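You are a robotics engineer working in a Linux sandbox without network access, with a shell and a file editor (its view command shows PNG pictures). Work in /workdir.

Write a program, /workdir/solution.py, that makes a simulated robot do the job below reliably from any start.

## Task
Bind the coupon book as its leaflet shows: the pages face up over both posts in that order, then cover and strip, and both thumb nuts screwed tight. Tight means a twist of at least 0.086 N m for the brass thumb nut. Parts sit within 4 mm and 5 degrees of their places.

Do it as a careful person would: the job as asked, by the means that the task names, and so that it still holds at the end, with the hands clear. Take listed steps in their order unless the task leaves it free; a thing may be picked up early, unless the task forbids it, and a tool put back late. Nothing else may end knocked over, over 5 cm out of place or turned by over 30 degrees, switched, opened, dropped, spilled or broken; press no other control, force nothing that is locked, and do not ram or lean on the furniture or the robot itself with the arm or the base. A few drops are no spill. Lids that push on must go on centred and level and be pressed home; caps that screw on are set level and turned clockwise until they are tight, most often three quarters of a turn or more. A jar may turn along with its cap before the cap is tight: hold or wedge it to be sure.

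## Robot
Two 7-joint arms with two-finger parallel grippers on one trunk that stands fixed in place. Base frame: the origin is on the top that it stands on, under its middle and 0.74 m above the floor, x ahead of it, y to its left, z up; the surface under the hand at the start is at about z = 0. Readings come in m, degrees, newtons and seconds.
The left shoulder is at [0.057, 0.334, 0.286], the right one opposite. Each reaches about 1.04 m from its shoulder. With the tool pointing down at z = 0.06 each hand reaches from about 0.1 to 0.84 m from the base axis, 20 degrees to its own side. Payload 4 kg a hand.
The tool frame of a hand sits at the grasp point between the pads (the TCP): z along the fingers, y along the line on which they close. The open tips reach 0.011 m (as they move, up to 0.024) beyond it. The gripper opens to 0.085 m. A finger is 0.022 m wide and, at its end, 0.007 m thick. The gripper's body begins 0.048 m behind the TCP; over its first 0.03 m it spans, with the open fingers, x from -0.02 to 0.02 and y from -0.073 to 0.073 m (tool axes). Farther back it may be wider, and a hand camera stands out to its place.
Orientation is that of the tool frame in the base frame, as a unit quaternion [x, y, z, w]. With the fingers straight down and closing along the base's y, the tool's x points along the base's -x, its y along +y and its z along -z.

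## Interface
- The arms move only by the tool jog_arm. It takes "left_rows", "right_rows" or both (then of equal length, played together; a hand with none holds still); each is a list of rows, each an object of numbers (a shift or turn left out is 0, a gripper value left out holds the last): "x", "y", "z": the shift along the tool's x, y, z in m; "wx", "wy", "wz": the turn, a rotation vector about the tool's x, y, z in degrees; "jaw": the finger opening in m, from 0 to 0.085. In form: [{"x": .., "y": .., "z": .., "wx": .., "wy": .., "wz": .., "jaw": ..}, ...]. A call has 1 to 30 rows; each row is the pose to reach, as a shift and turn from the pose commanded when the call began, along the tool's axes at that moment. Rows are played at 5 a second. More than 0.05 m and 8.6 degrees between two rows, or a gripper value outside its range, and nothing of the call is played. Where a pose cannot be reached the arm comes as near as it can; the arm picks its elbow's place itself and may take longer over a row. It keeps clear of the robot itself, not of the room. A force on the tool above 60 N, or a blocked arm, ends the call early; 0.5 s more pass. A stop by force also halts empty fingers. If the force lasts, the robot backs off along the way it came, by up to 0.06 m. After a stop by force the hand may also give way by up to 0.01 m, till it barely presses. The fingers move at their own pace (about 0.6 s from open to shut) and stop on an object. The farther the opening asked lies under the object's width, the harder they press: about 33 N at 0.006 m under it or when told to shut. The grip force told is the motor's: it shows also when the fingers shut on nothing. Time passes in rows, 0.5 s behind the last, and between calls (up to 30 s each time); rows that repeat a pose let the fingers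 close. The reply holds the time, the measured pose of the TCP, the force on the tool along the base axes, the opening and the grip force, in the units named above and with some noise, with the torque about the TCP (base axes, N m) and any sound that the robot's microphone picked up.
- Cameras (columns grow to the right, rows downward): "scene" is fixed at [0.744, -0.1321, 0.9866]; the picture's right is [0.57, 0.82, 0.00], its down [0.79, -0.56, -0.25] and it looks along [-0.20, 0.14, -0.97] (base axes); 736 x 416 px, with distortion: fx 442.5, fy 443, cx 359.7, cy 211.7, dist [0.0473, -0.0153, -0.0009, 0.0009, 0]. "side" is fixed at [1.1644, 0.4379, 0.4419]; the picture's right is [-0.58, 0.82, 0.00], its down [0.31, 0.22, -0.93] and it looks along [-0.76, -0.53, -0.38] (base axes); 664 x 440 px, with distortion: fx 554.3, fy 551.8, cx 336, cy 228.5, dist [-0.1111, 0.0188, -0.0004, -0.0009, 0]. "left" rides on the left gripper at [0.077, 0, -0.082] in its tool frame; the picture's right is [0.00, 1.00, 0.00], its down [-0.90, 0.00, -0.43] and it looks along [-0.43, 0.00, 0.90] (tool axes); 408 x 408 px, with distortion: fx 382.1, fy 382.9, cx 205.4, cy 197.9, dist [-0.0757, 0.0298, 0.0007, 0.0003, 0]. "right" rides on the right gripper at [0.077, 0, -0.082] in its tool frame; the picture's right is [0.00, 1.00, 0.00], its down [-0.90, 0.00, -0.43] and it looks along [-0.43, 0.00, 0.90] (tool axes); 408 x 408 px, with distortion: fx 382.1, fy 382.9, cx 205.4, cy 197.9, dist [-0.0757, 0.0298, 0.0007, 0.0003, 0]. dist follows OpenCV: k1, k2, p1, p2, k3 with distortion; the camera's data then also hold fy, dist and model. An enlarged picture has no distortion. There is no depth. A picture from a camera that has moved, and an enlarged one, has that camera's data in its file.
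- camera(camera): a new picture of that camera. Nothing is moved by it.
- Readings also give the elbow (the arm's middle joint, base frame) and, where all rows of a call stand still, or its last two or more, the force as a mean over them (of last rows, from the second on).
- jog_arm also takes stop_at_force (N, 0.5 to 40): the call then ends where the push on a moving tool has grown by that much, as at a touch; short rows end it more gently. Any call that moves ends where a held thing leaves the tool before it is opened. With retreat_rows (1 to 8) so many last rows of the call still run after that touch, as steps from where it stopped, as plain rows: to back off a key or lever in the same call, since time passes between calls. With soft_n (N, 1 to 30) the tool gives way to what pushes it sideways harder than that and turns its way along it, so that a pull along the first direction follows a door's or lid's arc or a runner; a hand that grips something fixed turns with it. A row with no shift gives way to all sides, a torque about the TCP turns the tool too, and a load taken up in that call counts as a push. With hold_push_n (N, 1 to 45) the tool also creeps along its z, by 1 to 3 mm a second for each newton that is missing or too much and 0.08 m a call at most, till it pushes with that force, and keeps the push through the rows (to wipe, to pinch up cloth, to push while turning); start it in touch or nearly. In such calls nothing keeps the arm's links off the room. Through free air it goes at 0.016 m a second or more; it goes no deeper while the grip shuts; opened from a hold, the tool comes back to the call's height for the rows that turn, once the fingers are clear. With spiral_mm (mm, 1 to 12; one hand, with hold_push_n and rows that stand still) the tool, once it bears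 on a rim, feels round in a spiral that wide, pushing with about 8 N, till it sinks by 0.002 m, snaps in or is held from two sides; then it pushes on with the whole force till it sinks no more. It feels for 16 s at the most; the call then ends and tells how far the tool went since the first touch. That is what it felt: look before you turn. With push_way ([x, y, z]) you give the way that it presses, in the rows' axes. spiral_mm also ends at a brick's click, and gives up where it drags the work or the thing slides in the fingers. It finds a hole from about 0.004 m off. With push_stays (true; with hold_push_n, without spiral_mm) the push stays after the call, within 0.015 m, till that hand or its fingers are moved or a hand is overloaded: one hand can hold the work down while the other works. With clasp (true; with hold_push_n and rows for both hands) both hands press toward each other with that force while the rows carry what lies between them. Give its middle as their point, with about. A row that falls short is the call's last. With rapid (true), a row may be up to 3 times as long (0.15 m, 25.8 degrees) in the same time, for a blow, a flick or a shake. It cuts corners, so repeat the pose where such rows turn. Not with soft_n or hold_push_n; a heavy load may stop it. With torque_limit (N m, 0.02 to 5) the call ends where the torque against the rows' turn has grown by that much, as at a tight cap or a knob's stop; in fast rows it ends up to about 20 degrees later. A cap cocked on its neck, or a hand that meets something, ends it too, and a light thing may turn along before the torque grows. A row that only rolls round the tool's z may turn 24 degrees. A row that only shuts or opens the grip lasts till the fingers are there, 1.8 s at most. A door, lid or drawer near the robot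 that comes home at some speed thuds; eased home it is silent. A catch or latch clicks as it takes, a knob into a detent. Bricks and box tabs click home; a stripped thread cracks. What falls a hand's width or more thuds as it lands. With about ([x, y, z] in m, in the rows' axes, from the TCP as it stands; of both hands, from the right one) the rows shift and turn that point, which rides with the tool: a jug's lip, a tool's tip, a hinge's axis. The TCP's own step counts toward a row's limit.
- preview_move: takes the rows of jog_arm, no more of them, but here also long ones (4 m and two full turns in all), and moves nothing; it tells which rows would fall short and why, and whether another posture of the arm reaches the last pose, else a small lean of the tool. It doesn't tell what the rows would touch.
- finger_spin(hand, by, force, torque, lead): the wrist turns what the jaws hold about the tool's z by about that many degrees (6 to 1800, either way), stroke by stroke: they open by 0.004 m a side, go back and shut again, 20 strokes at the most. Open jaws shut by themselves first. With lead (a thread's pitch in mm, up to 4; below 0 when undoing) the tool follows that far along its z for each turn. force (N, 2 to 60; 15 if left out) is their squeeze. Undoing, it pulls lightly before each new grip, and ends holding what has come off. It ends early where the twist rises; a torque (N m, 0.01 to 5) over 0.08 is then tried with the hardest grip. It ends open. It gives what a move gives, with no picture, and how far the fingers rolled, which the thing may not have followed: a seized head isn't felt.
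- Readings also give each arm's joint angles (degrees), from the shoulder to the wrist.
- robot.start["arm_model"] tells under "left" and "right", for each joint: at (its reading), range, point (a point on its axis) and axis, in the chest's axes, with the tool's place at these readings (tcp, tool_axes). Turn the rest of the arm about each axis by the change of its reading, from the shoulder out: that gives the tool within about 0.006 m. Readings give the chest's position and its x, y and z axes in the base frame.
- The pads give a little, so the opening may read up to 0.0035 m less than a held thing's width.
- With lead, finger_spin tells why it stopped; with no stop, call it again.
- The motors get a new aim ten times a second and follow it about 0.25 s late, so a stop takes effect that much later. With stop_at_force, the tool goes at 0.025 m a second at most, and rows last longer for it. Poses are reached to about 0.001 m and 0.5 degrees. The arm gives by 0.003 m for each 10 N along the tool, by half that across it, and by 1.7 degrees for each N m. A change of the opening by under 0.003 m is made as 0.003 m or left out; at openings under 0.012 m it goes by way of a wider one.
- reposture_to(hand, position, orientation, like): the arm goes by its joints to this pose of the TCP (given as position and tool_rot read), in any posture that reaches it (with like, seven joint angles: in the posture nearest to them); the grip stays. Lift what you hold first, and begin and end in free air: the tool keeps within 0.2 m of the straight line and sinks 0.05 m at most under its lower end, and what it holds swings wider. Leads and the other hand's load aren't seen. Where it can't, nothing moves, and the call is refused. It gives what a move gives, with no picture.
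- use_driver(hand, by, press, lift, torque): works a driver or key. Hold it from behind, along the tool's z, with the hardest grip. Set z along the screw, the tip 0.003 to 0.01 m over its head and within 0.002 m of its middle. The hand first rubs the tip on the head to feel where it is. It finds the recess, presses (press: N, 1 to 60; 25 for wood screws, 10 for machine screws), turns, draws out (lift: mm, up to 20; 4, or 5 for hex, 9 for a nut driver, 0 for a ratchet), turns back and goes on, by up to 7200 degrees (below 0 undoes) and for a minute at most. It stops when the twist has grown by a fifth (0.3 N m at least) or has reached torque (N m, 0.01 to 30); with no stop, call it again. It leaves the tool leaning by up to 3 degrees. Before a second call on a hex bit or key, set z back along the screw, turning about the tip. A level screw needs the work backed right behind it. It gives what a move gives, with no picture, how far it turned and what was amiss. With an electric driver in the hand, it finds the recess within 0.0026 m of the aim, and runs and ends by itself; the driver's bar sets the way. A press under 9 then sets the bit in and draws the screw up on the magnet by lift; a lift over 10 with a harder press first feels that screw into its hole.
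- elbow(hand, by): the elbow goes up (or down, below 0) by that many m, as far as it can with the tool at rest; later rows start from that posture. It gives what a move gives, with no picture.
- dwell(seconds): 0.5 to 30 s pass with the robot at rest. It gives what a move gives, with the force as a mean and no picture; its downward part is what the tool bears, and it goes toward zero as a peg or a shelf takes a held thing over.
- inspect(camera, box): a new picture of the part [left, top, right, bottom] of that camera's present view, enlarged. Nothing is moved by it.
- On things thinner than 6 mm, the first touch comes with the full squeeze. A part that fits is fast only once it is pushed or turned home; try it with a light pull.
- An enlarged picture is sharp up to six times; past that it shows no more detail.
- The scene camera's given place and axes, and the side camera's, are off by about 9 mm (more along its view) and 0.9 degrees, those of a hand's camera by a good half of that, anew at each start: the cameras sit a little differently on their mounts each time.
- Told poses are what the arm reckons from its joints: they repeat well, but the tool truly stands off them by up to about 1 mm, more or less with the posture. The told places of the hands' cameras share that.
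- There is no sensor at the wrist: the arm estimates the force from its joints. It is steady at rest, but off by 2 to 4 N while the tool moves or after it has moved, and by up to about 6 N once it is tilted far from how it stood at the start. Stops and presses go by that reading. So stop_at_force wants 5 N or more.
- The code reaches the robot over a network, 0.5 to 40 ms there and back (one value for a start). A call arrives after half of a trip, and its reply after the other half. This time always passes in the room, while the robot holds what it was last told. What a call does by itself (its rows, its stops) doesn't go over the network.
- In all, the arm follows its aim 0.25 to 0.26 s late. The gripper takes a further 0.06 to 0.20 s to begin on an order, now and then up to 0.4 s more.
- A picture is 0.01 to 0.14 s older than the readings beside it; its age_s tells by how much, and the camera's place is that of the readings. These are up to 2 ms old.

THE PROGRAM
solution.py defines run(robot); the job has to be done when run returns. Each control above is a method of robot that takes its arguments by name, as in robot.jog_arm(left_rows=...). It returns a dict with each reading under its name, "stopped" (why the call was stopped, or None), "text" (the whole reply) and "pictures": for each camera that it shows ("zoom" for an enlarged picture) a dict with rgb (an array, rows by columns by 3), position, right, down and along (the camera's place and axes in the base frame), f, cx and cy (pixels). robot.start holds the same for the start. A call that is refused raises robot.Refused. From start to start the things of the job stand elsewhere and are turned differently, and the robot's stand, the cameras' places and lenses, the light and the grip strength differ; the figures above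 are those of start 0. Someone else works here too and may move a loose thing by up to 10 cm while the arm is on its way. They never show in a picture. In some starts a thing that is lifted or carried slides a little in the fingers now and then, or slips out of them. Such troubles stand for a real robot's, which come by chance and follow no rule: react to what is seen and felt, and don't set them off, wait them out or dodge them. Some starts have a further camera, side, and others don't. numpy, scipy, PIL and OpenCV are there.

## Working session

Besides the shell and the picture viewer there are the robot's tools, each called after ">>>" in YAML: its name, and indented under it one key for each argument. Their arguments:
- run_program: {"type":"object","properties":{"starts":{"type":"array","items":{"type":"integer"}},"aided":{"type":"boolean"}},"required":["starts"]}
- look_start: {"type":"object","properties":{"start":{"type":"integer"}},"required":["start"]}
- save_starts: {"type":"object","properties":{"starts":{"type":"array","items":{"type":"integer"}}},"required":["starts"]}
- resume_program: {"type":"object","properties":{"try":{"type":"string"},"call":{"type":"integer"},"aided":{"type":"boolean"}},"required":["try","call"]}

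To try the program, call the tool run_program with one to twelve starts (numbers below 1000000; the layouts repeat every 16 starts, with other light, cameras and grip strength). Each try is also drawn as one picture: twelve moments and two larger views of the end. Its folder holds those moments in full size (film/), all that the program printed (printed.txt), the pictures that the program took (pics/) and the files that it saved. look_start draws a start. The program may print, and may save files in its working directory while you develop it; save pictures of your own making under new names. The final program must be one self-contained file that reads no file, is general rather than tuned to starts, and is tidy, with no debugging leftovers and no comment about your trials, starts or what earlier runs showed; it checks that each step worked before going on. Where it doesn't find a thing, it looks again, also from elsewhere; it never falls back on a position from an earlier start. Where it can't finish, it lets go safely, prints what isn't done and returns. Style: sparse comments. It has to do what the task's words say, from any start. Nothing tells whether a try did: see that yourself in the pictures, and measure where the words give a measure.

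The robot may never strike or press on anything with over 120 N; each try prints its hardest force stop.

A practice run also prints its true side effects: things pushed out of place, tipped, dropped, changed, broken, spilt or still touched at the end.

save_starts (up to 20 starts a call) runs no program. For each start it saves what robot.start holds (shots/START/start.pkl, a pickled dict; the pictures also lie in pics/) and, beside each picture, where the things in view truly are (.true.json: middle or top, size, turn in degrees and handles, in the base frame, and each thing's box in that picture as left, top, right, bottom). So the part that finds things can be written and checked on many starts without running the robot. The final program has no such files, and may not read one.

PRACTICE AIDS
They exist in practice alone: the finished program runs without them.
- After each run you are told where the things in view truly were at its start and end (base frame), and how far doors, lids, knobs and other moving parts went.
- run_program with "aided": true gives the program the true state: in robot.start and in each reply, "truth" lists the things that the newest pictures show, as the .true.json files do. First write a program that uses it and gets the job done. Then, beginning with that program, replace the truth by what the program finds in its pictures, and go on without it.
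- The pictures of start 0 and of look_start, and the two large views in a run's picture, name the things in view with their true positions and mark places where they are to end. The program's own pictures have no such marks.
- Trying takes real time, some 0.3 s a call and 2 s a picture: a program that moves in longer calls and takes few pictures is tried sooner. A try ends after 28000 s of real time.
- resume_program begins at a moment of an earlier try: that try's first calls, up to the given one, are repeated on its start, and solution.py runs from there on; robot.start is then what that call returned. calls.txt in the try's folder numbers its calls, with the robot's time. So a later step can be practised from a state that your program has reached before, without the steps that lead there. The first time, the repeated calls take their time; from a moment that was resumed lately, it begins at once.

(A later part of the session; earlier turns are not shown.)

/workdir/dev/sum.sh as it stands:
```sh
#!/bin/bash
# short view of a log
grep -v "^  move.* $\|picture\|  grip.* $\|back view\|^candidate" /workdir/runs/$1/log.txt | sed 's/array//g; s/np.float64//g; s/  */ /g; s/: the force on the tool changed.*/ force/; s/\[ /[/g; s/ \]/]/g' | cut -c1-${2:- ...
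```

```bash
cd /workdir && sed -n 1,400p dev/p3_task.py
```

```text
# ---------------------------------------------------------------- the job

CARRY = 0.085


class Unfinished(Exception):
    pass


def agreed_mount(views, poses, height):
    """Set the views' mount so that the poses seen in each become one, at the given height."""
    relative = [inverse(view.pose) @ T for view, T in zip(views, poses)]
    centre = np.mean([T[:2, 3] for T in poses], axis=0)

    def place(x):
        return level(centre + x[6:8], height, heading(poses[0]) + np.degrees(x[8]))

    def misfit(x):
        errors = [untwist(inverse(place(x)) @ view.told @ twist(x[:6]) @ T) for view, T in zip(views, relative)]
        return np.r_[(np.array(errors) * [1, 1, 0.3, 0.02, 0.02, 0.05]).ravel() / (0.3 * MM),
                     x[:3] / (6 * MM), x[3:6] / 0.012]

    x = least_squares(misfit, np.zeros(9), loss='soft_l1', x_scale=0.001).x
    views[0].mount[:] = x[:6]
    return place(x)


def fit_back(view, guess):
    """The jig's blocks are easily taken for the back's ends, so the posts decide."""
    best, most = guess, 0.0
    for x in (0, 4, -4, 8, -8, 12, -12):
        T, _ = fit(BACK, guess @ shift(x * MM), [view], reaches=(5, 4, 3, 2, 1.5), slack=(5, 10, 10, 1, 1, 15))
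        T, met = fit(Posts(), T, [view], reaches=(1.5, 1.5, 1, 0.7, 0.7), slack=(3, 3, 3, 2, 2, 2))
        if met > most:
            best, most = T, met
        if most > 0.75:
            break
    return best, most


def crossing(views, points):
    """Where the cameras' rays through these points come nearest to each other."""
    a, b = np.zeros((3, 3)), np.zeros(3)
    for view, point in zip(views, points):
        ray = point - view.pose[:3, 3]
        across = np.eye(3) - np.outer(ray, ray) / (ray @ ray)
        a, b = a + across, b + across @ point
    return np.linalg.solve(a + 0.001 * np.eye(3), b + 0.001 * np.mean(points, axis=0))


def bore_shade(view, T):
    """How dark the middle of the nut's end that faces the camera is, against the ring around it."""
    end = np.sign(apply(inverse(T), view.pose[:3, 3])[2]) * NUT_HEIGHT / 2

    def ring(radius):
        return view.sample(view.rgb, view.project(apply(T, at_height(circle(0, 0, radius * MM, 24), end)))[None])[0, :, 0]

    return float(np.median(np.r_[ring(0.7), ring(1.5)] + 6) / np.percentile(np.r_[ring(4.0), ring(5.0)] + 6, 25))


class Binder:
    def __init__(self, robot):
        self.robot = robot
        self.hands = [Hand(robot, 'left'), Hand(robot, 'right')]
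        self.book = None
        self.stack = BOARD_TOP + BACK.thick
        self.scene_error = np.zeros(2)
        self.scene_views, self.loose, self.homes = [], [], {}
        self.carried = None

    # ---- getting about

    def unfold(self, hand):
        """Turn the wrist over, so that it can roll far both ways from how it works."""
        hand.lift(HIGH + 0.02)
        for goal in (hand.rest, shift(0.08, -0.06 * hand.side, 0.03) @ hand.rest, raised(hand.rest, 0.08)):
            try:
                hand.call('reposture_to', position=goal[:3, 3].tolist(), like=[-45, 15, -45, 85, -160, -85, -15],
                          orientation=Rotation.from_matrix(goal[:3, :3]).as_quat().tolist())
            except self.robot.Refused:
                continue
            if hand.reply[hand.name + '_joint angles'][5] < 0:
                hand.parked = hand.move(hand.rest)
                return
        raise Unfinished(f'the {hand.name} arm could not take its working posture')

    def gate(self, z):
        """Over the book, where a hand can rise and sink clear of the leaflet."""
        return upright(apply(self.book, [-0.03, 0, 0]), z, heading(self.book))

    def park(self, hand):
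        if not hand.parked:
            hand.lift(CARRY)
            hand.parked = hand.move(self.gate(0.2), self.gate(HIGH - 0.03), hand.rest, jaw=0.085, step=48 * MM)
        if not hand.parked:
            self.unfold(hand)

    def travel(self, hand, goal, jaw=None):
        """Bring the hand to goal over the top of everything on the board."""
        for other in self.hands:
            if other is not hand:
                self.park(other)
        if hand.parked:
            hand.parked = False
            hand.move(self.gate(HIGH - 0.03), self.gate(0.2), step=48 * MM)
        up = [raised(T, CARRY - T[2, 3]) for T in (hand.aim, goal) if T[2, 3] < CARRY - MM]
        return hand.move(*up, goal, jaw=jaw, step=25 * MM if hand.squeeze > 5 else 40 * MM)

    def nearest_hand(self, T):
        return min(self.hands, key=lambda hand: apart(T[:2, 3], hand.shoulder) - 0.04 * (not hand.parked))

    def obstacles(self, beside):
        """Boxes that the hand keeps off, as (pose, half sizes)."""
        book = level(self.book[:2, 3], 0, heading(self.book))
        boxes = [(book @ shift(-0.03), (0.17, 0.4, BOARD_TOP)), (book, (0.079, 0.037, BOARD_TOP + 4 * MM)),
                 (book, (0.077, 0.029, self.stack)), (book @ shift(HOLE_X), (8 * MM, 0.027, 0.055)),
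                 (book @ shift(0.15) @ turn('y', 27) @ shift(0.1, 0, 0.15), (0.1, 0.35, 0.16))]
        boxes += [(level(T[:2, 3], 0, heading(T)), (0.045, 0.021, BATTEN_TOP)) for T in self.homes.values()]
        boxes += [(shift(*xy), (9 * MM, 9 * MM, BOARD_TOP + 15 * MM)) for xy in self.loose if apart(xy, beside) > 14 * MM]
        return boxes

    def clearance(self, T, jaws, beside):
        """The least distance between the hand at T and the things round the part at beside."""
        body = [[x, y, -0.048] for x in (-0.02, 0.02) for y in (-0.073, 0, 0.073)]
        body += [[x, y, z] for x, z in ((0.06, -0.08), (0.1, -0.07), (0.11, -0.095)) for y in (-0.03, 0.03)]
        body += [[*xy, z] for xy in circle(0, 0, 0.05, 8) for z in (-0.15, -0.23, -0.33)]
        body += [[x, y * (max(jaws) / 2 + 0.02), -0.01] for x in (-0.013, 0.013) for y in (-1, 1)]
        points = np.vstack([apply(T, body)] + [fingertips(T, jaw) for jaw in jaws])
        least = np.inf
        for box, half in self.obstacles(beside):
            out = abs(apply(inverse(box), points)) - half
            # Standing just above a box's top is no fault.
            out[:, 2] = np.where(out[:, 2] > 0, out[:, 2] + 6 * MM, out[:, 2])
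            least = min(least, out.max(1).min())
        return least

    # ---- finding

    def scene(self, point=None, size=None):
        for hand in self.hands:
            self.park(hand)
        lens = self.robot.start['pictures']['scene']
        box = [0, 0, *lens['rgb'].shape[1::-1]]
        if point is not None:
            box = zoom_box(lens, apply(inverse(View(lens).pose), point), size)
        picture = self.robot.inspect(camera='scene', box=box)['pictures']['zoom']
        keep_picture(None, picture)  # dev
        view = View(picture)
        view.told = shift(*-self.scene_error) @ view.told
        return view

    def workspace(self, points):
        """The board and the table round it, without the leaflet and the floor."""
        x, y, _ = np.moveaxis(apply(inverse(self.book), points), -1, 0)
        return (x > -0.235) & (x < 0.15) & (abs(y) < 0.55)

    def find_book(self):
        view = self.scene()
        for _, T in view.spot(BACK, (0.45, 0), 0.45, self.stack, count=3, cell=4 * MM):
            pages = [view.spot(page, T[:2, 3], 0.35, BATTEN_TOP, cell=4 * MM) for page in PAGES[:3]]
            if sum(found[0][1][:2, 0] @ T[:2, 0] for found in pages if found) < 0:
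                T = T @ turn('z', 180)
            self.book = T
            if all(self.calibrate(hand) for hand in sorted(self.hands, key=lambda hand: hand.side)):
                self.scene_error = T[:2, 3] - self.book[:2, 3]
                view.told = shift(*-self.scene_error) @ view.told
                self.scene_views = [view]
                return
        raise Unfinished('the back with its posts was not found')

    def calibrate(self, hand):
        """Look at the back from several sides: this gives the camera's true place, and the posts'."""
        height = BOARD_TOP + BACK.thick / 2
        book, views, poses = self.book, [], []
        for x, y, z, roll in ((0, 0, 0.14, 0), (0, 0, 0.11, 80), (0, 0, 0.11, -80), (-0.01, 0.04, 0.11, 0),
                              (0.008, 0, 0.07, 0)):
            goal = upright(apply(book, [x, y, 0]), z, heading(book))
            roll = np.clip(hand.roll(goal) + roll, -130, 170) - hand.roll(goal)
            self.travel(hand, goal @ turn('z', hand.side * roll), jaw=0.085)
            view = hand.look()
            for _, T in view.spot(BACK, book[:2, 3], 0.07, height):
                T, met = fit_back(view, T @ turn('z', 180 * (T[:2, 0] @ book[:2, 0] < 0)))
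                note('back view', T[:3, 3] * 1000, heading(T), lean(T), met)  # dev
                if met > 0.55:
                    views.append(view)
                    poses.append(T)
                    book = level(T[:2, 3], height, heading(T)) if len(views) == 1 else book
        if len(views) < 4:
            return False
        T = agreed_mount(views, poses, height)
        T, met = fit(Posts(), T, views, reaches=(1.5, 1, 0.7, 0.7, 0.5), slack=(5, 5, 0.05, 0.1, 0.1, 5), calibrate=True)
        note('mount', hand.name, hand.mount[:3] * 1000, np.degrees(hand.mount[3:]), T[:3, 3] * 1000, heading(T), met)  # dev
        self.book = hand.book = level(T[:2, 3], height, heading(T))
        return met > 0.55

    def candidates(self, part, fresh):
        """Where the scene camera sees something like the part, best first."""
        small = part in SMALL
        spots = [apply(self.book, [-0.04, y, 0]) for y in ((0, -0.3, 0.3) if small else (0,))]
        if fresh or len(self.scene_views) != len(spots):
            self.scene_views = [self.scene(spot, 0.42 if small else 1.0) for spot in spots]
        found = []
        for view, spot in zip(self.scene_views, spots):
            found += view.spot(part, spot, 0.26 if small else 0.5, 0.016, self.workspace, count=4,
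                               cell=None if small else 4 * MM)
        places = []
        for score, T in sorted(found, key=lambda pair: -pair[0]):
            x, y, _ = apply(inverse(self.book), T[:3, 3])
            on_posts = small and abs(x - HOLE_X) < 0.022 and abs(y) < 0.035
            if not on_posts and all(apart(T[:2, 3], other[:2, 3]) > 16 * MM for other in places):
                places.append(T)
                note('candidate', part.name, round(score, 2), T[:3, 3] * 1000, heading(T))  # dev
        return places

    def find(self, part, near=None):
        """The hand that is over the part, and the part's pose as that hand sees it."""
        measure = self.measure_small if part in SMALL else self.measure_sheet
        if near is not None:
            hand = self.nearest_hand(near)
            T = measure(hand, part, near, 0.08)
            if T is not None:
                return hand, T
        for fresh in (near is not None or part in SMALL, True):
            places = self.candidates(part, fresh)
            if part in SMALL:
                self.loose = [T[:2, 3] for T in (places if part is NUT else self.candidates(NUT, False))[:2]]
            for guess in places[:3 if fresh else 1]:
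                hand = self.nearest_hand(guess)
                T = measure(hand, part, guess, 0.05)
                if T is not None:
                    return hand, T
        for y in (0, 0.13, -0.13, 0.26, -0.26, 0.39, -0.39):
            for x in (0.05, -0.05, -0.16):
                guess = self.book @ shift(x, y)
                hand = self.nearest_hand(guess)
                T = measure(hand, part, guess, 0.09)
                if T is not None:
                    return hand, T
        raise Unfinished(f'the {part.name} was not found')

    def hover(self, hand, xy, z, yaw):
        """A pose above xy, drawn in to where the arm reaches."""
        out = np.asarray(xy[:2]) - hand.shoulder
        return upright(hand.shoulder + out * min(1, 0.7 / np.linalg.norm(out)), z, yaw)

    def fit_sheet(self, part, view, centre, span, height=BATTEN_TOP):
        best, most = None, 0.5
        for _, guess in view.spot(part, centre, span, height, self.workspace):
            for dz in (0, -9 * MM, 12 * MM):
                eye = view.pose[:3, 3]
                T = guess.copy()
                T[:3, 3] += (T[:3, 3] - eye) * dz / (height - eye[2])
                T, met = fit(part, T, [view], reaches=(5, 4, 3, 2, 1.5, 1, 0.7), slack=(10, 10, 10, 10, 10, 15))
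                note('sheet', part.name, round(_, 2), T[:3, 3] * 1000, heading(T), lean(T), met)  # dev
                if met > most:
                    best, most = T, met
                if most > 0.75:
                    return best
        return best

    def measure_sheet(self, hand, part, guess, span):
        for _ in range(2):
            self.travel(hand, self.hover(hand, guess[:2, 3], 0.13, heading(guess)), jaw=0.085)
            view = hand.look()
            T = self.fit_sheet(part, view, guess[:2, 3], 0.11)
            if T is None or apart(T[:2, 3], guess[:2, 3]) < 0.035:
                return T
            guess = T
        return T

    def measure_small(self, hand, part, guess, span):
        yaw = heading(self.book)
        self.travel(hand, self.hover(hand, guess[:2, 3], 0.12, yaw), jaw=0.085)
        seen = hand.look().spot(part, guess[:2, 3], span, 0.014, self.off_posts, count=3)
        note('small', part.name, [(round(s, 2), T[:2, 3] * 1000) for s, T in seen])  # dev
        if not seen:
            return None
        guess = max(seen, key=lambda pair: pair[0] - 3 * apart(pair[1][:2, 3], guess[:2, 3]))[1]
        views, centres = [], []
        for side in (-40, 40):
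            view = self.look_from(hand, guess[:3, 3], yaw + side, 0.09 if part is STRIP else 0.06)
            for _, T in view.spot(part, guess[:2, 3], 0.015, guess[2, 3]):
                views.append(view)
                centres.append(T[:3, 3])
                spotted = T
        if len(views) < 2:
            return None
        centre = shift(*crossing(views, centres))
        if part is STRIP:
            starts = [centre @ turn('z', heading(spotted) + dyaw) @ turn('y', tip) for tip in range(0, 180, 30) for dyaw in (-7, 7)]
        else:
            starts = [centre] + [centre @ turn('z', about) @ turn('y', 90) for about in range(0, 180, 30)]
        fits = [fit(part, T, views, reaches=(3, 3, 2.5, 2, 1.5, 1, 0.7), slack=(4, 4, 6, 12, 12, 12)) for T in starts]
        T, met = max(fits, key=lambda pair: pair[1])
        note('fit', part.name, centre[:3, 3] * 1000, T[:3, 3] * 1000, heading(T, 1), lean(T), np.array([m for _, m in fits]))  # dev
        if met < 0.4:
            return None
        T = T @ FLIP if T[2, 2] < 0 else T
        return T if part is STRIP else self.open_end_down(hand, T, views)

    def off_posts(self, points):
        x, y, _ = np.moveaxis(apply(inverse(self.book), points), -1, 0)
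        return self.workspace(points) & ~((abs(x - HOLE_X + 0.01) < 0.03) & (abs(y) < 0.036))

    def look_from(self, hand, point, yaw, size):
        """A close picture of point, with the camera out toward yaw."""
        goal = upright(point, max(CARRY, point[2] + 0.05), yaw) @ shift(-0.01)
        self.travel(hand, self.hover(hand, goal[:2, 3], goal[2, 3], yaw))
        return hand.look(point, size)

    def open_end_down(self, hand, T, views):
        """Turn the nut's frame so that its bore lies on the -z side."""
        if lean(T) < 45:
            shades = [bore_shade(view, T) for view in views]
            note('shade top', shades)  # dev
            return T @ FLIP if min(shades) < 0.5 else T
        ends = sorted((T, T @ FLIP), key=lambda end: hand.strain(upright(T[:2, 3], 0, heading(end, 2))))
        shades = []
        for end in ends:
            view = self.look_from(hand, T[:3, 3] + 0.02 * end[:3, 2], heading(end, 2), 0.08)
            shades.append(bore_shade(view, fit(NUT, end, [view], reaches=(1.5, 1, 0.7), slack=(1, 1, 1, 3, 3, 3))[0]))
            note('shade end', shades)  # dev
            if shades[-1] < 0.4:
                break
        return ends[int(np.argmin(shades))] @ FLIP

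    # ---- picking up

    def grasps(self, part, T):
        """Tool poses for taking the part, each with the cost of not being the plain grasp."""
        if part is NUT and lean(T) < 20:
            tips = T[2, 3] - 3 * MM
            return [(upright(T[:2, 3], tips + tip_reach(0.015), yaw) @ shift(x * MM), abs(x) / 8)
                    for yaw in heading(self.book) + np.arange(0, 360, 15) for x in (0, -2, 2, -4, 4)]
        if part is NUT:
            yaws = [heading(T, 2)] if lean(T) < 160 else heading(self.book) + np.arange(0, 360, 30)
            tips = T[2, 3] - 5 * MM
            return [(upright(T[:2, 3], tips + tip_reach(0.015), yaw) @ shift(x * MM), abs(x - 5) / 8)
                    for yaw in yaws for x in (5, 3, 1, -1)]
        reach = tip_reach(WIDTH)
        if part is STRIP and lean(T) < 15:
            return [(T @ turn('z', yaw) @ FLIP @ shift(x * MM, 0, 2.5 * MM - reach), abs(x) / 8)
                    for yaw in (0, 180) for x in (0, -3, 3, -6, 6)]
        if part is STRIP:
            yaws = [yaw for yaw in heading(T, 1) + np.array([-90, 90])
                    if lean(T) > 75 or abs(wrap(yaw - heading(T, 2))) < 90]
            return [(upright(T[:2, 3], T[2, 3] - 4.5 * MM + reach, yaw) @ shift(x * MM), abs(x - 3) / 8)
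                    for yaw in yaws for x in (3, 0, 6, -3, -6)]
        options = [(T @ shift(x * MM, 0, part.thick / 2 + reach - depth * MM) @ FLIP, abs(x - 46) / 20 + (7.5 - depth) / 4)
                   for x in (46, 40, 32, 22) for depth in (7.5, 5)]
        # A sheet that lies flat is only caught by the corners of the pads.
        options += [(T @ shift(x * MM, 0, -part.thick / 2 - 0.5 * MM) @ FLIP @ turn('y', tip)
                     @ shift(np.sign(tip) * 11 * MM, 0, -reach), 1.5 + abs(x - 48) / 20 + (tip < 0) / 4)
                    for x in (48, 38, 25, 10) for tip in (17, -15)]
        return options

    def pick(self, hand, part, T, attempt):
        """Take the part and lift it. Gives its pose in the tool's frame, or None."""
        opening = part.width + 11 * MM

        def cost(option):
            G, extra = option
            room = self.clearance(G, (part.width, opening), T[:2, 3])
            return hand.strain(G) + extra + 2 * ramp(-room, -4 * MM, 0) + 6 * ramp(-room, -1 * MM, 4 * MM)

        options = sorted(((cost(option), option[0]) for option in self.grasps(part, T)), key=lambda pair: pair[0])
        options = [G for price, G in options if price < options[0][0] + 2]
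        G = options[2 * (attempt // 2) % len(options)]
        note('grasp', part.name, G[:3, 3] * 1000, heading(G), lean(G @ FLIP), 'room', self.clearance(G, (part.width, opening), T[:2, 3]) * 1000, 'roll', hand.roll(G), 'of', len(options))  # dev
        back_off = (22 if part in SMALL else 16) * MM
        if not self.travel(hand, G @ shift(z=-back_off), jaw=opening):
            return None
        seen, met = fit(part, T, [hand.look_at(part, T)], reaches=(2, 1.5, 1, 0.7), slack=(1.5, 1.5, 1.5, 2, 2, 2))
        note('still there', (seen - T)[:3, 3] * 1000, met)  # dev
        if met < 0.35 and attempt % 3 < 2:
            return None
        if met > 0.6:
            G, T = (shift(*(seen - T)[:2, 3]) @ pose for pose in (G, T))
        hand.anchor()
        # The open fingers are shorter: go as deep as they will be when shut, to feel the ground.
        growth = tip_reach(part.width) - tip_reach(opening)
        if hand.feel(G @ shift(z=3 * MM - back_off), G @ shift(z=growth)):
            hand.move(G)
        else:
            short = -apply(inverse(G), hand.pose[:3, 3])[2] + growth
            note('touched early', short * 1000)  # dev
            if short > 4 * MM:
                hand.move(G @ shift(z=-back_off - 10 * MM))
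                return None
            hand.move(G @ shift(z=-short))
        hand.grip(part.width - (4 if part is NUT else 3) * MM)
        if not hand.holds(part.width):
            self.let_go(hand, opening)
            return None
        held = inverse(hand.pose) @ T
        held[1, 3] = 0
        self.carried = hand, part, held
        hand.move(raised(hand.aim, 15 * MM), step=8 * MM)
```

```bash
cd /workdir && sed -n 401,900p dev/p3_task.py
```

```text
        return held if hand.holds(part.width) else None

    def let_go(self, hand, opening):
        hand.grip(opening)
        hand.move(hand.aim @ shift(z=-25 * MM), step=12 * MM)

    def held_pose(self, hand, part, held, view):
        """How the part lies in the fingers now: its pose in the tool's frame, or None."""
        small = part in SMALL
        slack = (3, 1, 1.5, 3, 3, 3) if small else (6, 2, 6, 3, 8, 3)
        best, most = None, 0.45
        for x, z, tip in [(0, 0, 0)] + [(x, z, tip) for tip in (0, -12, 12) for x in (0, -4, 4, -9, 9) for z in (0, 3, -3)]:
            start = hand.pose @ shift(x * MM, 0, z * MM) @ shift(*held[:3, 3]) @ turn('y', tip) @ shift(*-held[:3, 3]) @ held
            T, met = fit(part, start, [view], reaches=(3, 2, 1.5, 1, 0.7, 0.5), slack=slack)
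            if met > most:
                best, most = inverse(hand.pose) @ T, met
            if most > 0.7:
                break
        note('held', part.name, None if best is None else (best[:3, 3] * 1000, np.degrees(untwist(best @ FLIP)[3:])), most, (x, z, tip), 'was', held[:3, 3] * 1000)  # dev
        return best

    def lay_down(self, hand, part, held, tip=0.0):
        """Put the held part back, or on a free spot of the board with the hand tipped so far. Gives the spot."""
        width = part.width
        spots = [(x, y) for x in (-0.13, -0.11, -0.15) for y in (0, 0.03, -0.03)] if part in SMALL else []
        spots += [(x, hand.side * y) for x in (-0.08, 0.0) for y in (-0.31, 0.31)]
        options = [(0, self.homes[part] @ inverse(held), self.homes[part][:3, 3])] if part in self.homes else []
        for x, y in spots:
            spot = apply(self.book, [x, y, 0])
            room = min([apart(spot, xy) for xy in self.loose if apart(xy, hand.pose[:2, 3]) > 20 * MM] + [0.06])
            for yaw in heading(self.book) + (np.arange(0, 360, 30) if tip else np.zeros(1)):
                G = upright(spot, 0, yaw) @ turn('y', -tip)
                G = shift(*(spot - apply(G, held[:3, 3]))[:2]) @ G
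                G = raised(G, BOARD_TOP + 2 * MM - fingertips(G, width)[:, 2].min())
                room_hand = self.clearance(G, (width, width + 11 * MM), hand.pose[:2, 3])
                options.append((hand.strain(G) + 8 * ramp(-room_hand, -7 * MM, 0) + 4 * ramp(-room, -0.06, -0.03), G, spot))
        options.sort(key=lambda option: option[0])
        for _, G, spot in options[:16]:
            over = upright(G[:2, 3], CARRY, heading(G, 1) + 90)
            above = raised(G, 35 * MM)
            note('lay', _, G[:3, 3] * 1000, heading(over), hand.roll(G))  # dev
            if not self.travel(hand, over):
                if not hand.holds(width):
                    break
                continue
            if not hand.reaches(raised(G, 60 * MM), G):
                continue
            if hand.move(raised(G, 60 * MM), above, raised(G, 12 * MM), step=25 * MM):
                hand.feel(raised(G, -6 * MM), force=5, step=2 * MM)
                hand.move(raised(hand.aim, 0.4 * MM))
                hand.grip(width + 8 * MM)
                hand.move(hand.aim @ shift(z=-25 * MM), raised(G, 70 * MM), over, step=25 * MM)
                return level(spot, 0, heading(self.book))
            hand.move(raised(G, 70 * MM), over)
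            if not hand.holds(width):
                break
        if hand.holds(width):
            if tip:
                return self.lay_down(hand, part, held)
            raise Unfinished(f'no place was found to put the {part.name} down')
        return level(hand.pose[:2, 3], 0, heading(self.book))

    # ---- binding

    def sight_posts(self, hand, view):
        """Take the posts' place from this view: the back has some play in its jig."""
        posts, best, most = Posts(self.stack - BOARD_TOP - BACK.thick), None, 0.45
        for x, y in ((0, 0), (1.5, 0), (-1.5, 0), (0, 1.5), (0, -1.5)):
            T, met = fit(posts, hand.book @ shift(x * MM, y * MM), [view], reaches=(1.5, 1.2, 1, 0.7, 0.5, 0.4),
                         slack=(1.5, 1.5, 1.5, 0.3, 0.1, 1))
            if met > most:
                best, most = T, met
            if most > 0.72:
                break
        note('posts', None if best is None else (apply(inverse(hand.book), apply(best, posts.tips)) - posts.tips).ravel() * 1000, most, (x, y))  # dev
        return apply(hand.book if best is None else best, posts.tips)

    def over(self, hand, part, held, tips, gap):
        """The tool's pose that holds the part level, its holes this far above the tips."""
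        T = level(tips.mean(0), tips[:, 2].mean() + part.thick / 2 + gap, heading(hand.book))
        if part is NUT:
            return T @ turn('z', -90 - heading(inverse(held), 1)) @ inverse(held)
        T = level(T[:2, 3], T[2, 3], np.degrees(np.arctan2(*(tips[1] - tips[0])[1::-1])) - 90)
        G = T @ shift(-part.holes[0, 0]) @ inverse(held)
        return T @ turn('z', 180) @ inverse(held) if part is STRIP and G[:2, 0] @ T[:2, 0] < 0 else G

    def align(self, hand, part, held, posts):
        """Sight the held part and the posts in one picture, and come down to just above them.

        Gives the part's pose in the tool's frame, the posts' tips and the tool's pose at first touch.
        """
        for _ in range(4):
            tips = apply(hand.book, Posts().tips)
            aside = shift(*(-12 * MM * hand.book[:3, 0]))
            if not self.travel(hand, aside @ self.over(hand, part, held, tips[posts], 14 * MM)):
                return None
            view = hand.look_at(part, shift(*tips.mean(0)), 0.08)
            before, held = held, self.held_pose(hand, part, held, view) if hand.holds(part.width) else None
            if held is None or lean(held @ FLIP) > 30:
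                return None
            change = untwist(inverse(before) @ held)
            if np.linalg.norm(change[:3]) < 3 * MM and np.linalg.norm(change[3:5]) < 0.05:
                break
        tips = self.sight_posts(hand, view)[posts]
        touch = self.over(hand, part, held, tips, 0)
        for gap in (8, 5, 2.5):
            hand.anchor()
            if not hand.move(raised(touch, gap * MM), step=5 * MM):
                return None
        hand.anchor()
        return held, tips, touch

    def thread(self, hand, part, held, posts):
        """Lower the held part over the posts and let go. False if it is not over them."""
        for _ in range(3):
            aligned = self.align(hand, part, held, posts)
            if aligned is None:
                return False
            held, tips, touch = aligned
            self.carried = hand, part, held
            top = tips[:, 2].mean()
            drop = min(top - self.stack - 0.5 * MM, fingertips(touch, part.width)[:, 2].min() - max(self.stack, JIG_TOP) - MM)
            hand.feel(raised(touch, 0.7 * MM), raised(touch, -min(drop, 6 * MM) if part is NUT else -drop),
                      force=7, step=(1.5 if part is NUT else 2.5) * MM)
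            view = hand.look_at(part, shift(*tips.mean(0)), 0.08)
            held = self.held_pose(hand, part, held, view) if hand.holds(part.width) else None
            if held is None:
                return False
            holes = apply(hand.pose @ held, part.holes)
            sunk = top - holes[:, 2].max() + part.thick / 2
            note('sunk', sunk * 1000, 'drop', drop * 1000, 'holes', (holes.mean(0) - tips.mean(0))[:2] * 1000)  # dev
            if sunk > 2.2 * MM and apart(holes.mean(0), tips.mean(0)) < 2.5 * MM:
                self.let_go(hand, part.width + 10 * MM)
                return True
            hand.move(raised(touch, 10 * MM), step=8 * MM)
        return False

    def seated(self, hand, part):
        """Look at the plate on the posts, and press it down if it hangs."""
        seat = hand.book @ shift(HOLE_X if part is STRIP else 0)
        seat[2, 3] = self.stack + part.thick / 2
        for _ in range(3):
            self.travel(hand, upright(apply(hand.book, [0.03, 0, 0]), CARRY, heading(seat)), jaw=0.085)
            view = hand.look_at(part, seat)
            fits = [fit(part, raised(seat, dz * MM), [view], reaches=(2.5, 2, 1.5, 1, 0.7, 0.5), slack=(3, 3, 5, 5, 5, 3))
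                    for dz in (0, 4, 8)]
            T, met = max(fits, key=lambda pair: pair[1])
            off = apply(inverse(seat), apply(T, part.holes)) - part.holes
            note('seated', part.name, off.ravel() * 1000, heading(inverse(seat) @ T), lean(T), np.array([m for _, m in fits]), shows(part, view, T))  # dev
            if met < 0.4 or abs(off[:, :2]).max() > 2.5 * MM or not shows(part, view, T):
                return False
            if off[:, 2].max() < 1.8 * MM and lean(T) < 3:
                return True
            spot = apply(hand.book, [HOLE_X - (0 if part is STRIP else 0.016), 0, 0])
            press = upright(spot, self.stack + part.thick + tip_reach(0), heading(seat))
            self.travel(hand, raised(press, 25 * MM), jaw=0.0)
            hand.feel(raised(press, -2 * MM), force=8)
            hand.move(raised(press, 25 * MM))
        return False

    def nut_gap(self, hand, post):
        """How far the nut on this post stands above the strip, or None if there is none."""
        seat = level(apply(hand.book, BACK.holes[post]), self.stack + NUT_HEIGHT / 2, 0)
        self.travel(hand, upright(apply(hand.book, [HOLE_X, 0, 0]), CARRY + 10 * MM, heading(hand.book)), jaw=0.085)
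        view = hand.look(apply(hand.book, [HOLE_X, 0, self.stack - BOARD_TOP]), 0.08)
        strip = level(apply(hand.book, [HOLE_X, 0, 0]), self.stack - STRIP.thick / 2, heading(hand.book))
        seen, met = fit(STRIP, strip, [view], reaches=(2, 1.5, 1, 0.7, 0.5), slack=(1.5, 1.5, 1.5, 0.5, 0.5, 1))
        note('strip under nut', (seen - strip)[:3, 3] * 1000, met)  # dev
        if met > 0.4:
            seat = shift(*(seen - strip)[:3, 3]) @ seat
        fits = [fit(NUT, raised(seat, dz * MM), [view], reaches=(2, 1.5, 1, 0.7, 0.5), slack=(0.7, 0.7, 3, 2, 2, 1))
                for dz in (0, 2, 4, 7)]
        T, met = max(fits, key=lambda pair: pair[1])
        note('nut on post', post, (T - seat)[:3, 3] * 1000, lean(T), np.array([m for _, m in fits]))  # dev
        return T[2, 3] - seat[2, 3] if met > 0.45 and apart(T[:2, 3], seat[:2, 3]) < 2.5 * MM else None

    def spin(self, hand, post, by, torque):
        """Turn the nut on this post. True if its twist rose to the torque."""
        G = upright(apply(hand.book, BACK.holes[post]), self.stack + 4 * MM + tip_reach(NUT.width), 0)
        roll = 50 - 80 * hand.side * np.sign(by)
        G = G @ turn('z', hand.side * (roll - hand.roll(G)))
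        if apart(hand.aim[:2, 3], G[:2, 3]) > 4 * MM or hand.aim[2, 3] > G[2, 3] + 10 * MM:
            self.travel(hand, raised(G, 22 * MM), jaw=NUT.width + 10 * MM)
            hand.anchor()
            if not hand.feel(raised(G, 16 * MM), G):
                hand.move(raised(G, 22 * MM))
                return False
        else:
            hand.unwind(roll)
            hand.move(G)
        hand.anchor()
        hand.move(G)
        reply = hand.call('finger_spin', by=by, force=15, torque=torque, lead=0.8 * np.sign(by))
        note('spin', by, torque, reply.get('fingers rolled'), reply['stopped'], hand.pose[:3, 3] * 1000, lean(hand.pose @ FLIP), reply[hand.name + '_joint angles'], reply['time_s'])  # dev
        hand.unwind(np.clip(hand.wound(), -100, 180))
        return 'twist' in (reply['stopped'] or '')

    def tighten(self, hand, post):
        """Run the nut down and tighten it. False if it is not on the post."""
        for _ in range(3):
            if self.nut_gap(hand, post) is None:
                return False
            stopped = any(self.spin(hand, post, 720, 0.12) for _ in range(4))
            if stopped:
                self.spin(hand, post, 60, 0.16)
            gap = self.nut_gap(hand, post)
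            if stopped and gap is not None and gap < 1.5 * MM:
                return True
            if stopped and gap is not None:
                self.spin(hand, post, -200, 0.25)
        raise Unfinished('a thumb nut would not screw tight')

    def fetch(self, part, near, attempt):
        """Pick the part up lying level, standing it up first if need be. Gives (hand, held, place)."""
        for _ in range(5):
            hand, T = self.find(part, near)
            if part not in SMALL and abs(T[2, 3] - BATTEN_TOP - part.thick / 2) < 1.5 * MM and lean(T) < 2:
                self.homes.setdefault(part, T)
            held = self.pick(hand, part, T, attempt)
            if held is None or part not in SMALL or lean(T) < (20 if part is NUT else 15):
                return hand, held, T
            near = self.lay_down(hand, part, held, float(np.clip(lean(T) - (28 if part is NUT else 40), 0, 62)))
        return hand, None, near

    def bind(self, part, posts):
        """Put the part on the posts, trying again wherever it has got to. Gives the hand that did it."""
        near = None
        for attempt in range(10):
            hand, held, near = self.fetch(part, near, attempt)
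            if held is None:
                continue
            if not self.thread(hand, part, held, posts) and hand.holds(part.width):
                hand.lift(CARRY)
                near = self.lay_down(hand, *self.carried[1:])
                continue
            near = level((hand.pose @ held)[:2, 3], 0, heading(self.book))
            if apart(near[:2, 3], self.book[:2, 3]) < 0.1:
                if self.tighten(hand, *posts) if part is NUT else self.seated(hand, part):
                    return hand
        raise Unfinished(f'the {part.name} would not go over the posts')

    def run(self):
        for hand in self.hands:
            self.unfold(hand)
        self.find_book()
        for part in PAGES + [COVER, STRIP]:
            self.bind(part, [0, 1])
            self.stack += part.thick
        self.bind(NUT, [0])
        hand = self.bind(NUT, [1])
        if not self.spin(hand, 0, 90, 0.12):
            self.tighten(hand, 0)

    def withdraw(self):
        """Put down what is still held, and take both hands away."""
        if self.carried and self.carried[0].holds(self.carried[1].width):
            self.carried[0].lift(CARRY)
            self.lay_down(*self.carried)
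        for hand in self.hands if self.book is not None else ():
            self.park(hand)


def shows(part, view, T):
    """Whether the part's colour is seen where it is thought to lie."""
    xs = (-3, 3) if part is STRIP else (40, 44, 48)
    points = [[x * MM, y * MM, part.thick / 2] for x in xs for y in (-10, -5, 0, 5, 10)]
    hsv = cv2.cvtColor(view.sample(view.rgb, view.project(apply(T, points))[None]) / 255, cv2.COLOR_RGB2HSV)
    return np.median(part.layers(hsv)[1 if part is COVER else 0]) > 0.25


def run(robot):
    binder = Binder(robot)
    for step in (binder.run, binder.withdraw):
        try:
            step()
        except (Unfinished, robot.Refused) as trouble:
            print('Not done:', trouble)
```

```bash
cd /workdir && dev/sum.sh 013_start15 200 | sed -n '/seated cover/,$p' | head -150; cat runs/013_start15/printed.txt | head -40; cat shots/15/pics/*scene*.true.json | head -80
```

```text
seated cover [-0.37 -0.2 -0.93 -0.34 -0.2 -1.02] -0.046 0.206 [0.94 0.94 0.94] True
small strip [((0.47), ([291.4 , -134.98])), ((0.43), ([291.4 , -103.73]))]
fit strip [318.17 -133.84 -71.42] [319.88 -133.64 -72.09] 95.09 60.893 [0.14 0.11 0.13 0.16 0.19 0.19 0.13 0.12 0.18 0.14 0.18 0.16]
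small strip [((0.47), ([290.51, -111.23])), ((0.44), ([290.51, -79.98]))]
fit strip [316.64 -110.16 -69.82] [319.61 -111.14 -70.77] 96.537 62.716 [0.11 0.11 0.12 0.12 0.17 0.21 0.09 0.08 0.12 0.14 0.15 0.13]
small strip [((0.47), ([290.51, -103.73])), ((0.44), ([290.51, -72.48])), ((0.32), ([290.51, -41.23]))]
fit strip [306.95 -77.64 -38.81] [308.72 -76.35 -37.87] -91.403 120.124 [0.12 0.1 0.1 0.14 0.12 0.13 0.11 0.09 0.11 0.21 0.12 0.13]
small strip [((0.48), ([291.4 , -124.98])), ((0.41), ([291.4 , -93.73]))]
fit strip [315.3 -124.78 -65.67] [315.88 -125.62 -63.72] 85.814 62.994 [0.13 0.1 0.13 0.14 0.19 0.18 0.1 0.07 0.16 0.14 0.15 0.16]
small strip [((0.48), ([291.76, -147.48])), ((0.46), ([290.51, -116.23])), ((0.33), ([290.51, -84.98]))]
fit strip [317.55 -115.07 -71.78] [320.09 -115.88 -71.8] 95.702 60.215 [0.12 0.09 0.12 0.12 0.18 0.18 0.09 0.08 0.13 0.14 0.12 0.13]
small strip [((0.47), ([290.51, -103.73])), ((0.43), ([290.51, -72.48])), ((0.31), ([290.51, -41.23]))]
fit strip [311.69 -74.27 -56.44] [313.37 -74.34 -55.49] -89.481 119.33 [0.12 0.14 0.14 0.13 0.11 0.25 0.11 0.08 0.14 0.31 0.09 0.13]
small strip []
small strip []
small strip [((0.47), ([665.51, 159.87])), ((0.44), ([643.01, 126.12])), ((0.4), ([643.01, 9.87]))]
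fit strip [656.37 117.61 -22.74] [654.67 117.62 -21.83] 90.03 64.875 [0.26 0.24 0.08 0.09 0.32 0.37 0.26 0.12 0.28 0.25 0.06 0.32]
small strip []
small strip [((0.4), ([556.6 , -119.99]))]
small strip [((0.45), ([664.1 , -88.88])), ((0.44), ([642.85, -16.38])), ((0.37), ([664.1 , 47.37]))]
fit strip [657.44 -23.93 -22.91] [656.1 -25.73 -22.78] 92.314 54.182 [0.15 0.17 0.19 0.19 0.15 0.19 0.13 0.18 0.14 0.18 0.17 0.15]
small strip []
small strip []
small strip [((0.47), ([643.17, 164.87])), ((0.46), ([664.42, 288.62])), ((0.42), ([641.92, 196.12]))]
fit strip [644.42 181.12 14.] [643.21 182.37 12.91] 90.362 73.956 [0.05 0.05 0.05 0.04 0.19 0.18 0.18 0.4 0.22 0.21 0.05 0.04]
grasp strip [646.21 182.39 28.58] 0.362 0.0 room -0.587 roll 165.208 of 5
still there [-0.55 -0.14 0.29] 0.11
small strip [((0.58), ([644.46, 156.12])), ((0.51), ([644.46, 124.87])), ((0.5), ([644.46, 187.37]))]
fit strip [647.26 141.96 9.31] [644.47 141.91 8.71] 90.043 74.511 [0.18 0.03 0.19 0.07 0.2 0.2 0.4 0.4 0.2 0.2 0.19 0.2]
small strip [((0.47), ([291.4 , -123.73])), ((0.42), ([291.4 , -92.48]))]
fit strip [303.03 -99. -30.56] [300.29 -98.62 -28.99] -86.37 28.526 [0.15 0.14 0.16 0.37 0.16 0.3 0.17 0.14 0.15 0.3 0.14 0.28]
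small strip [((0.5), ([291.4 , -149.98])), ((0.44), ([291.4 , -118.73])), ((0.33), ([291.4 , -87.48]))]
fit strip [318.78 -148.92 -69.87] [319.8 -148.88 -69.41] 96.06 58.87 [0.13 0.14 0.14 0.17 0.19 0.21 0.15 0.13 0.16 0.19 0.19 0.17]
small strip [((0.48), ([290.51, -89.98])), ((0.39), ([290.51, -58.73]))]
fit strip [303.68 -96.58 -30.36] [305.75 -96.09 -27.66] 85.054 60.48 [0.13 0.13 0.17 0.13 0.21 0.19 0.12 0.13 0.18 0.15 0.19 0.16]
small strip [((0.45), ([291.4 , -119.98])), ((0.43), ([292.65, -151.23])), ((0.38), ([291.4 , -88.73]))]
fit strip [316.07 -118.98 -70.33] [318.33 -119.96 -68.65] 94.002 62.819 [0.11 0.12 0.14 0.11 0.15 0.17 0.1 0.08 0.13 0.11 0.15 0.15]
small strip [((0.52), ([291.76, -138.73])), ((0.45), ([290.51, -107.48])), ((0.44), ([291.76, -169.98]))]
fit strip [315.85 -138.48 -65.1] [313.38 -140.05 -64.01] 95.184 136.173 [0.15 0.13 0.15 0.16 0.2 0.2 0.13 0.11 0.16 0.24 0.19 0.19]
small strip [((0.46), ([290.51, -91.23])), ((0.37), ([290.51, -59.98]))]
fit strip [303.62 -97.69 -30.07] [305.31 -96.4 -28.03] -90.996 118.448 [0.15 0.15 0.18 0.11 0.15 0.3 0.18 0.12 0.13 0.3 0.14 0.15]
small strip []
small strip []
small strip [((0.48), ([664.26, 158.62])), ((0.44), ([643.01, 126.12])), ((0.41), ([643.01, 181.12]))]
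fit strip [657.93 117.57 -22.63] [652.15 117.96 -23.27] 89.573 86.378 [0.19 0.21 0.3 0.25 0.31 0.12 0.54 0.11 0.3 0.26 0.3 0.4]
grasp strip [658.15 117.92 -7.61] -0.427 0.0 room 4.28 roll 160.656 of 4
small strip [((0.52), ([644.65, 134.21])), ((0.41), ([667.15, 197.96])), ((0.41), ([644.65, 102.96]))]
fit strip [654.27 124.6 -15.61] [651.39 124.45 -15.13] 89.679 74.062 [0.21 0.11 0.07 0.08 0.24 0.22 0.18 0.39 0.22 0.2 0.08 0.2]
small strip [((0.48), ([291.4 , -129.98])), ((0.43), ([291.4 , -98.73]))]
fit strip [317.99 -128.59 -72.17] [318.67 -130.43 -71.44] 85.948 62.822 [0.12 0.11 0.14 0.14 0.22 0.18 0.12 0.07 0.15 0.14 0.16 0.15]
small strip [((0.47), ([290.51, -93.73])), ((0.37), ([290.51, -62.48]))]
fit strip [304.73 -99.52 -33.32] [305.98 -99.82 -31.85] 88.119 61.069 [0.15 0.12 0.15 0.14 0.23 0.2 0.13 0.1 0.17 0.16 0.18 0.15]
small strip [((0.5), ([291.76, -148.73])), ((0.45), ([293.01, -179.98])), ((0.44), ([290.51, -114.98]))]
fit strip [318.99 -147.32 -71.58] [319.82 -146.39 -69.41] 96.871 58.703 [0.14 0.14 0.15 0.19 0.2 0.21 0.12 0.14 0.16 0.17 0.18 0.19]
small strip [((0.47), ([291.4 , -137.48])), ((0.45), ([291.4 , -106.23])), ((0.32), ([291.4 , -74.98]))]
fit strip [316.93 -104.92 -72.35] [319.3 -106.98 -70.76] 93.294 60.547 [0.11 0.1 0.12 0.14 0.18 0.2 0.08 0.07 0.11 0.13 0.14 0.14]
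small strip [((0.48), ([290.51, -109.98])), ((0.43), ([290.51, -78.73])), ((0.41), ([291.76, -141.23]))]
fit strip [317.85 -108.78 -71.87] [319.09 -108.89 -71.08] 85.95 63.822 [0.12 0.11 0.12 0.13 0.2 0.2 0.07 0.08 0.13 0.13 0.15 0.15]
small strip [((0.48), ([290.51, -87.48])), ((0.37), ([290.51, -56.23]))]
fit strip [301.46 -95.43 -23.06] [298. -95.87 -19.66] 99.745 135.626 [0.16 0.28 0.16 0.14 0.23 0.21 0.12 0.1 0.17 0.45 0.15 0.18]
grasp strip [292.09 -96.89 -3.99] -170.255 0.0 room -60.769 roll -35.5 of 5
still there [-0.05 -0.02 -0.03] 0.025
 move right [292.09 -96.89 -6.76] miss [-1.24 1.07 30.13] [-0.75 -0.64 -0.46] F [-0.5, -1.4, 3.0] jaw 0.077 0.0 q [15. 43. -42. 127. -122. -33. -93.] 876.6 stopped in row 4 (right hand) force
touched early 30.156
small strip []
small strip [((0.47), ([643.9 , -26.23])), ((0.37), ([667.65, -67.48])), ((0.33), ([667.65, 1.27]))]
fit strip [671.56 -25.6 -67.43] [669.91 -24.46 -67.37] 90.749 3.212 [0.11 0.27 0.09 0.09 0.1 0.22 0.08 0.09 0.09 0.09 0.08 0.09]
small strip [((0.52), ([643.9 , 0.02])), ((0.45), ([643.9 , -31.23])), ((0.31), ([643.9 , 31.27]))]
fit strip [646.73 -14.05 9.15] [645.66 -13.49 13.29] 90.465 56.048 [0.16 0.25 0.09 0.09 0.28 0.28 0.2 0.2 0.2 0.09 0.1 0.08]
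small strip [((0.55), ([644.63, 431.27])), ((0.51), ([622.13, 505.02])), ((0.42), ([668.38, 497.52]))]
fit strip [644.63 423.77 14.] [643.14 425.31 13.71] 90.136 74.093 [0.23 0.23 0.05 0.05 0.24 0.22 0.23 0.5 0.25 0.23 0.04 0.04]
grasp strip [643.14 425.31 29.38] 0.136 0.0 room 6.21 roll 188.719 of 5
still there [-0.34 -0.02 -0.03] 0.142
small strip [((0.52), ([644.39, 391.56])), ((0.43), ([668.14, 466.56])), ((0.42), ([668.14, 505.31]))]
fit strip [645. 380.26 14.07] [642.99 379.99 14.06] 90.275 74.367 [0.23 0.22 0.04 0.05 0.22 0.22 0.44 0.5 0.22 0.22 0.04 0.22]
grasp strip [636.99 379.96 29.73] 0.275 0.0 room 6.561 roll 184.256 of 5
still there [-0.48 0.02 0.36] 0.128
small strip [((0.44), ([644.24, 339.99])), ((0.4), ([667.99, 459.99])), ((0.4), ([667.99, 427.49]))]
fit strip [645.63 325.45 11.67] [643.23 325.45 12.55] 89.437 74.552 [0.2 0.06 0.05 0.05 0.2 0.2 0.19 0.44 0.18 0.18 0.04 0.04]
grasp strip [637.23 325.51 28.22] -0.563 0.0 room -0.951 roll 179.724 of 5
still there [-1.26 0.13 0.69] 0.144
small strip [((0.47), ([644.48, 249.2])), ((0.45), ([644.48, 280.45])), ((0.4), ([666.98, 364.2]))]
fit strip [645.08 265.41 14.09] [643.21 265.13 13.97] 90.284 74.31 [0.22 0.22 0.05 0.05 0.23 0.22 0.22 0.5 0.22 0.22 0.04 0.04]
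grasp strip [643.21 265.13 29.64] 0.284 0.0 room 6.474 roll 173.015 of 5
still there [-0.23 -0.12 0.05] 0.136
small strip [((0.56), ([644.46, 188.88])), ((0.52), ([644.46, 220.13])), ((0.41), ([644.46, 251.38]))]
fit strip [645.95 205.98 9.29] [644.27 205.85 9.09] 90.265 74.439 [0.22 0.22 0.05 0.05 0.24 0.22 0.22 0.49 0.22 0.21 0.04 0.04]
grasp strip [650.27 205.88 24.75] 0.265 0.0 room -1.608 roll 167.549 of 1
still there [0.66 -0.17 -0.51] 0.263
small strip [((0.58), ([644.27, 162.1])), ((0.53), ([644.27, 193.35])), ((0.47), ([644.27, 130.85]))]
fit strip [645.52 178.35 14.] [643.35 178.21 12.79] 90.248 74.36 [0.22 0.21 0.05 0.04 0.22 0.21 0.22 0.47 0.23 0.22 0.04 0.04]
grasp strip [640.35 178.2 28.46] 0.248 0.0 room -0.709 roll 164.798 of 5
still there [-0.44 0.03 0.32] 0.139
small strip [((0.58), ([644.6 , 159.46])), ((0.53), ([644.6 , 128.21])), ((0.47), ([644.6 , 190.71]))]
fit strip [648.31 146.16 4.39] [645.84 145.78 4.11] 90.136 74.245 [0.13 0.21 0.05 0.07 0.24 0.24 0.21 0.46 0.21 0.21 0.05 0.21]
grasp strip [651.84 145.8 19.77] 0.136 0.0 room 0.127 roll 162.307 of 1
still there [0.69 0.25 -1.25] 0.465
 move left [651.84 145.8 17.01] miss [-0.18 0.26 9.59] [0.23 -0.11 0.21] F [1.5, -0.6, 2.0] jaw 0.067 0.8 q [-8. 78. -73. 64. -108. -81. 127.] 1122.2 stopped in row 14 (left hand) force
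touched early 9.589
Not done: the strip would not go over the posts
{"time_s": 0.0, "things": [{"name": "purple coupon page", "centre": [0.389, 0.225, 0.019], "size": [0.056, 0.147, 0.002], "yaw": 88.0, "tilt": 0, "foot_top_z": [0.018, 0.02], "box": [360, 108, 401, 165]}, {"name": "blue coupon page", "centre": [0.555, -0.12, 0.019], "size": [0.056, 0.147, 0.002], "yaw": 93.0, "tilt": 0, "foot_top_z": [0.018, 0.02], "box": [240, 217, 284, 282]}, {"name": "teal coupon page", "centre": [0.556, 0.32, 0.019], "size": [0.056, 0.147, 0.002], "yaw": 92.0, "tilt": 0, "foot_top_z": [0.018, 0.02], "box": [420, 155, 468, 216]}, {"name": "green coupon page", "centre": [0.388, -0.025, 0.019], "size": [0.056, 0.147, 0.002], "yaw": 87.0, "tilt": 0, "foot_top_z": [0.018, 0.02], "box": [262, 140, 299, 200]}, {"name": "yellow coupon page", "centre": [0.556, 0.225, 0.019], "size": [0.056, 0.147, 0.002], "yaw": 87.0, "tilt": 0, "foot_top_z": [0.018, 0.02], "box": [385, 168, 427, 231]}, {"name": "orange coupon page", "centre": [0.388, -0.12, 0.019], "size": [0.056, 0.147, 0.002], "yaw": 92.0, "tilt": 0, "foot_top_z": [0.018, 0.02], "box": [221, 153, 262, 215]}, {"name": "red coupon page", "centre": [0.389, 0.32, 0.019], "size": [0.056, 0.147, 0.002], "yaw": 93.0, "tilt": 0, "foot_top_z": [0.018, 0.02], "box": [395, 95, 439, 155]}, {"name": "cream heart cover", "centre": [0.552, -0.025, 0.02], "size": [0.056, 0.14, 0.003], "yaw": 92.0, "tilt": 0, "foot_top_z": [0.018, 0.021], "box": [280, 203, 324, 268]}, {"name": "walnut binding strip", "centre": [0.657, 0.073, 0.008], "size": [0.056, 0.016, 0.008], "yaw": -85.0, "tilt": 90, "foot_top_z": [0.0, 0.016], "box": [347, 257, 371, 272]}, {"name": "brass thumb nut", "centre": [0.656, -0.011, 0.007], "size": [0.015, 0.015, 0.012], "yaw": 86.0, "tilt":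 90, "foot_top_z": [-0.002, 0.016], "box": [319, 273, 327, 281]}, {"name": "brass thumb nut", "centre": [0.57, 0.168, 0.015], "size": [0.015, 0.015, 0.012], "yaw": -98.0, "tilt": 0, "foot_top_z": [0.009, 0.021], "box": [382, 210, 388, 218]}, {"name": "coupon book leaflet", "centre": [0.178, 0.017, 0.133], "size": [0.42, 0.193, 0.265], "yaw": 94.0, "tilt": 0, "foot_top_z": [0.0, 0.265], "box": [132, -3, 365, 158]}, {"name": "coupon book back", "centre": [0.44, 0.1, 0.027], "size": [0.056, 0.14, 0.036], "yaw": 90.0, "tilt": 0, "foot_top_z": [0.009, 0.045], "box": [318, 143, 359, 204]}, {"name": "coupon book board", "centre": [0.47, 0.1, 0.009], "size": [0.8, 0.34, 0.018], "yaw": 90.0, "tilt": 0, "foot_top_z": [0.0, 0.018], "box": [157, 73, 531, 316]}]}
```

```bash
cd /workdir && ls shots/15 shots/15/pics runs/013_start15 | head -60; nproc; free -g
```

```text
runs/013_start15:
calls.txt
film
film.png
log.txt
pics
printed.txt
solution.py
v001.pkl
v001.png
v002.pkl
v002.png
v003.pkl
v003.png
v004.pkl
v004.png
v005.pkl
v005.png
v006.pkl
v006.png
v007.pkl
v007.png
v008.pkl
v008.png
v009.pkl
v009.png
v010.pkl
v010.png
v011.pkl
v011.png
v012.pkl
v012.png
v013.pkl
v013.png
v014.pkl
v014.png
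v015.pkl
v015.png
v016.pkl
v016.png
v017.pkl
v017.png
v018.pkl
v018.png
v019.pkl
v019.png
v020.pkl
v020.png
v021.pkl
v021.png
v022.pkl
v022.png
v023.pkl
v023.png
v024.pkl
v024.png
v025.pkl
v025.png
v026.pkl
v026.png
2
               total        used        free      shared  buff/cache   available
Mem:               3           0           3           0           0           3
Swap:              0           0           0
```

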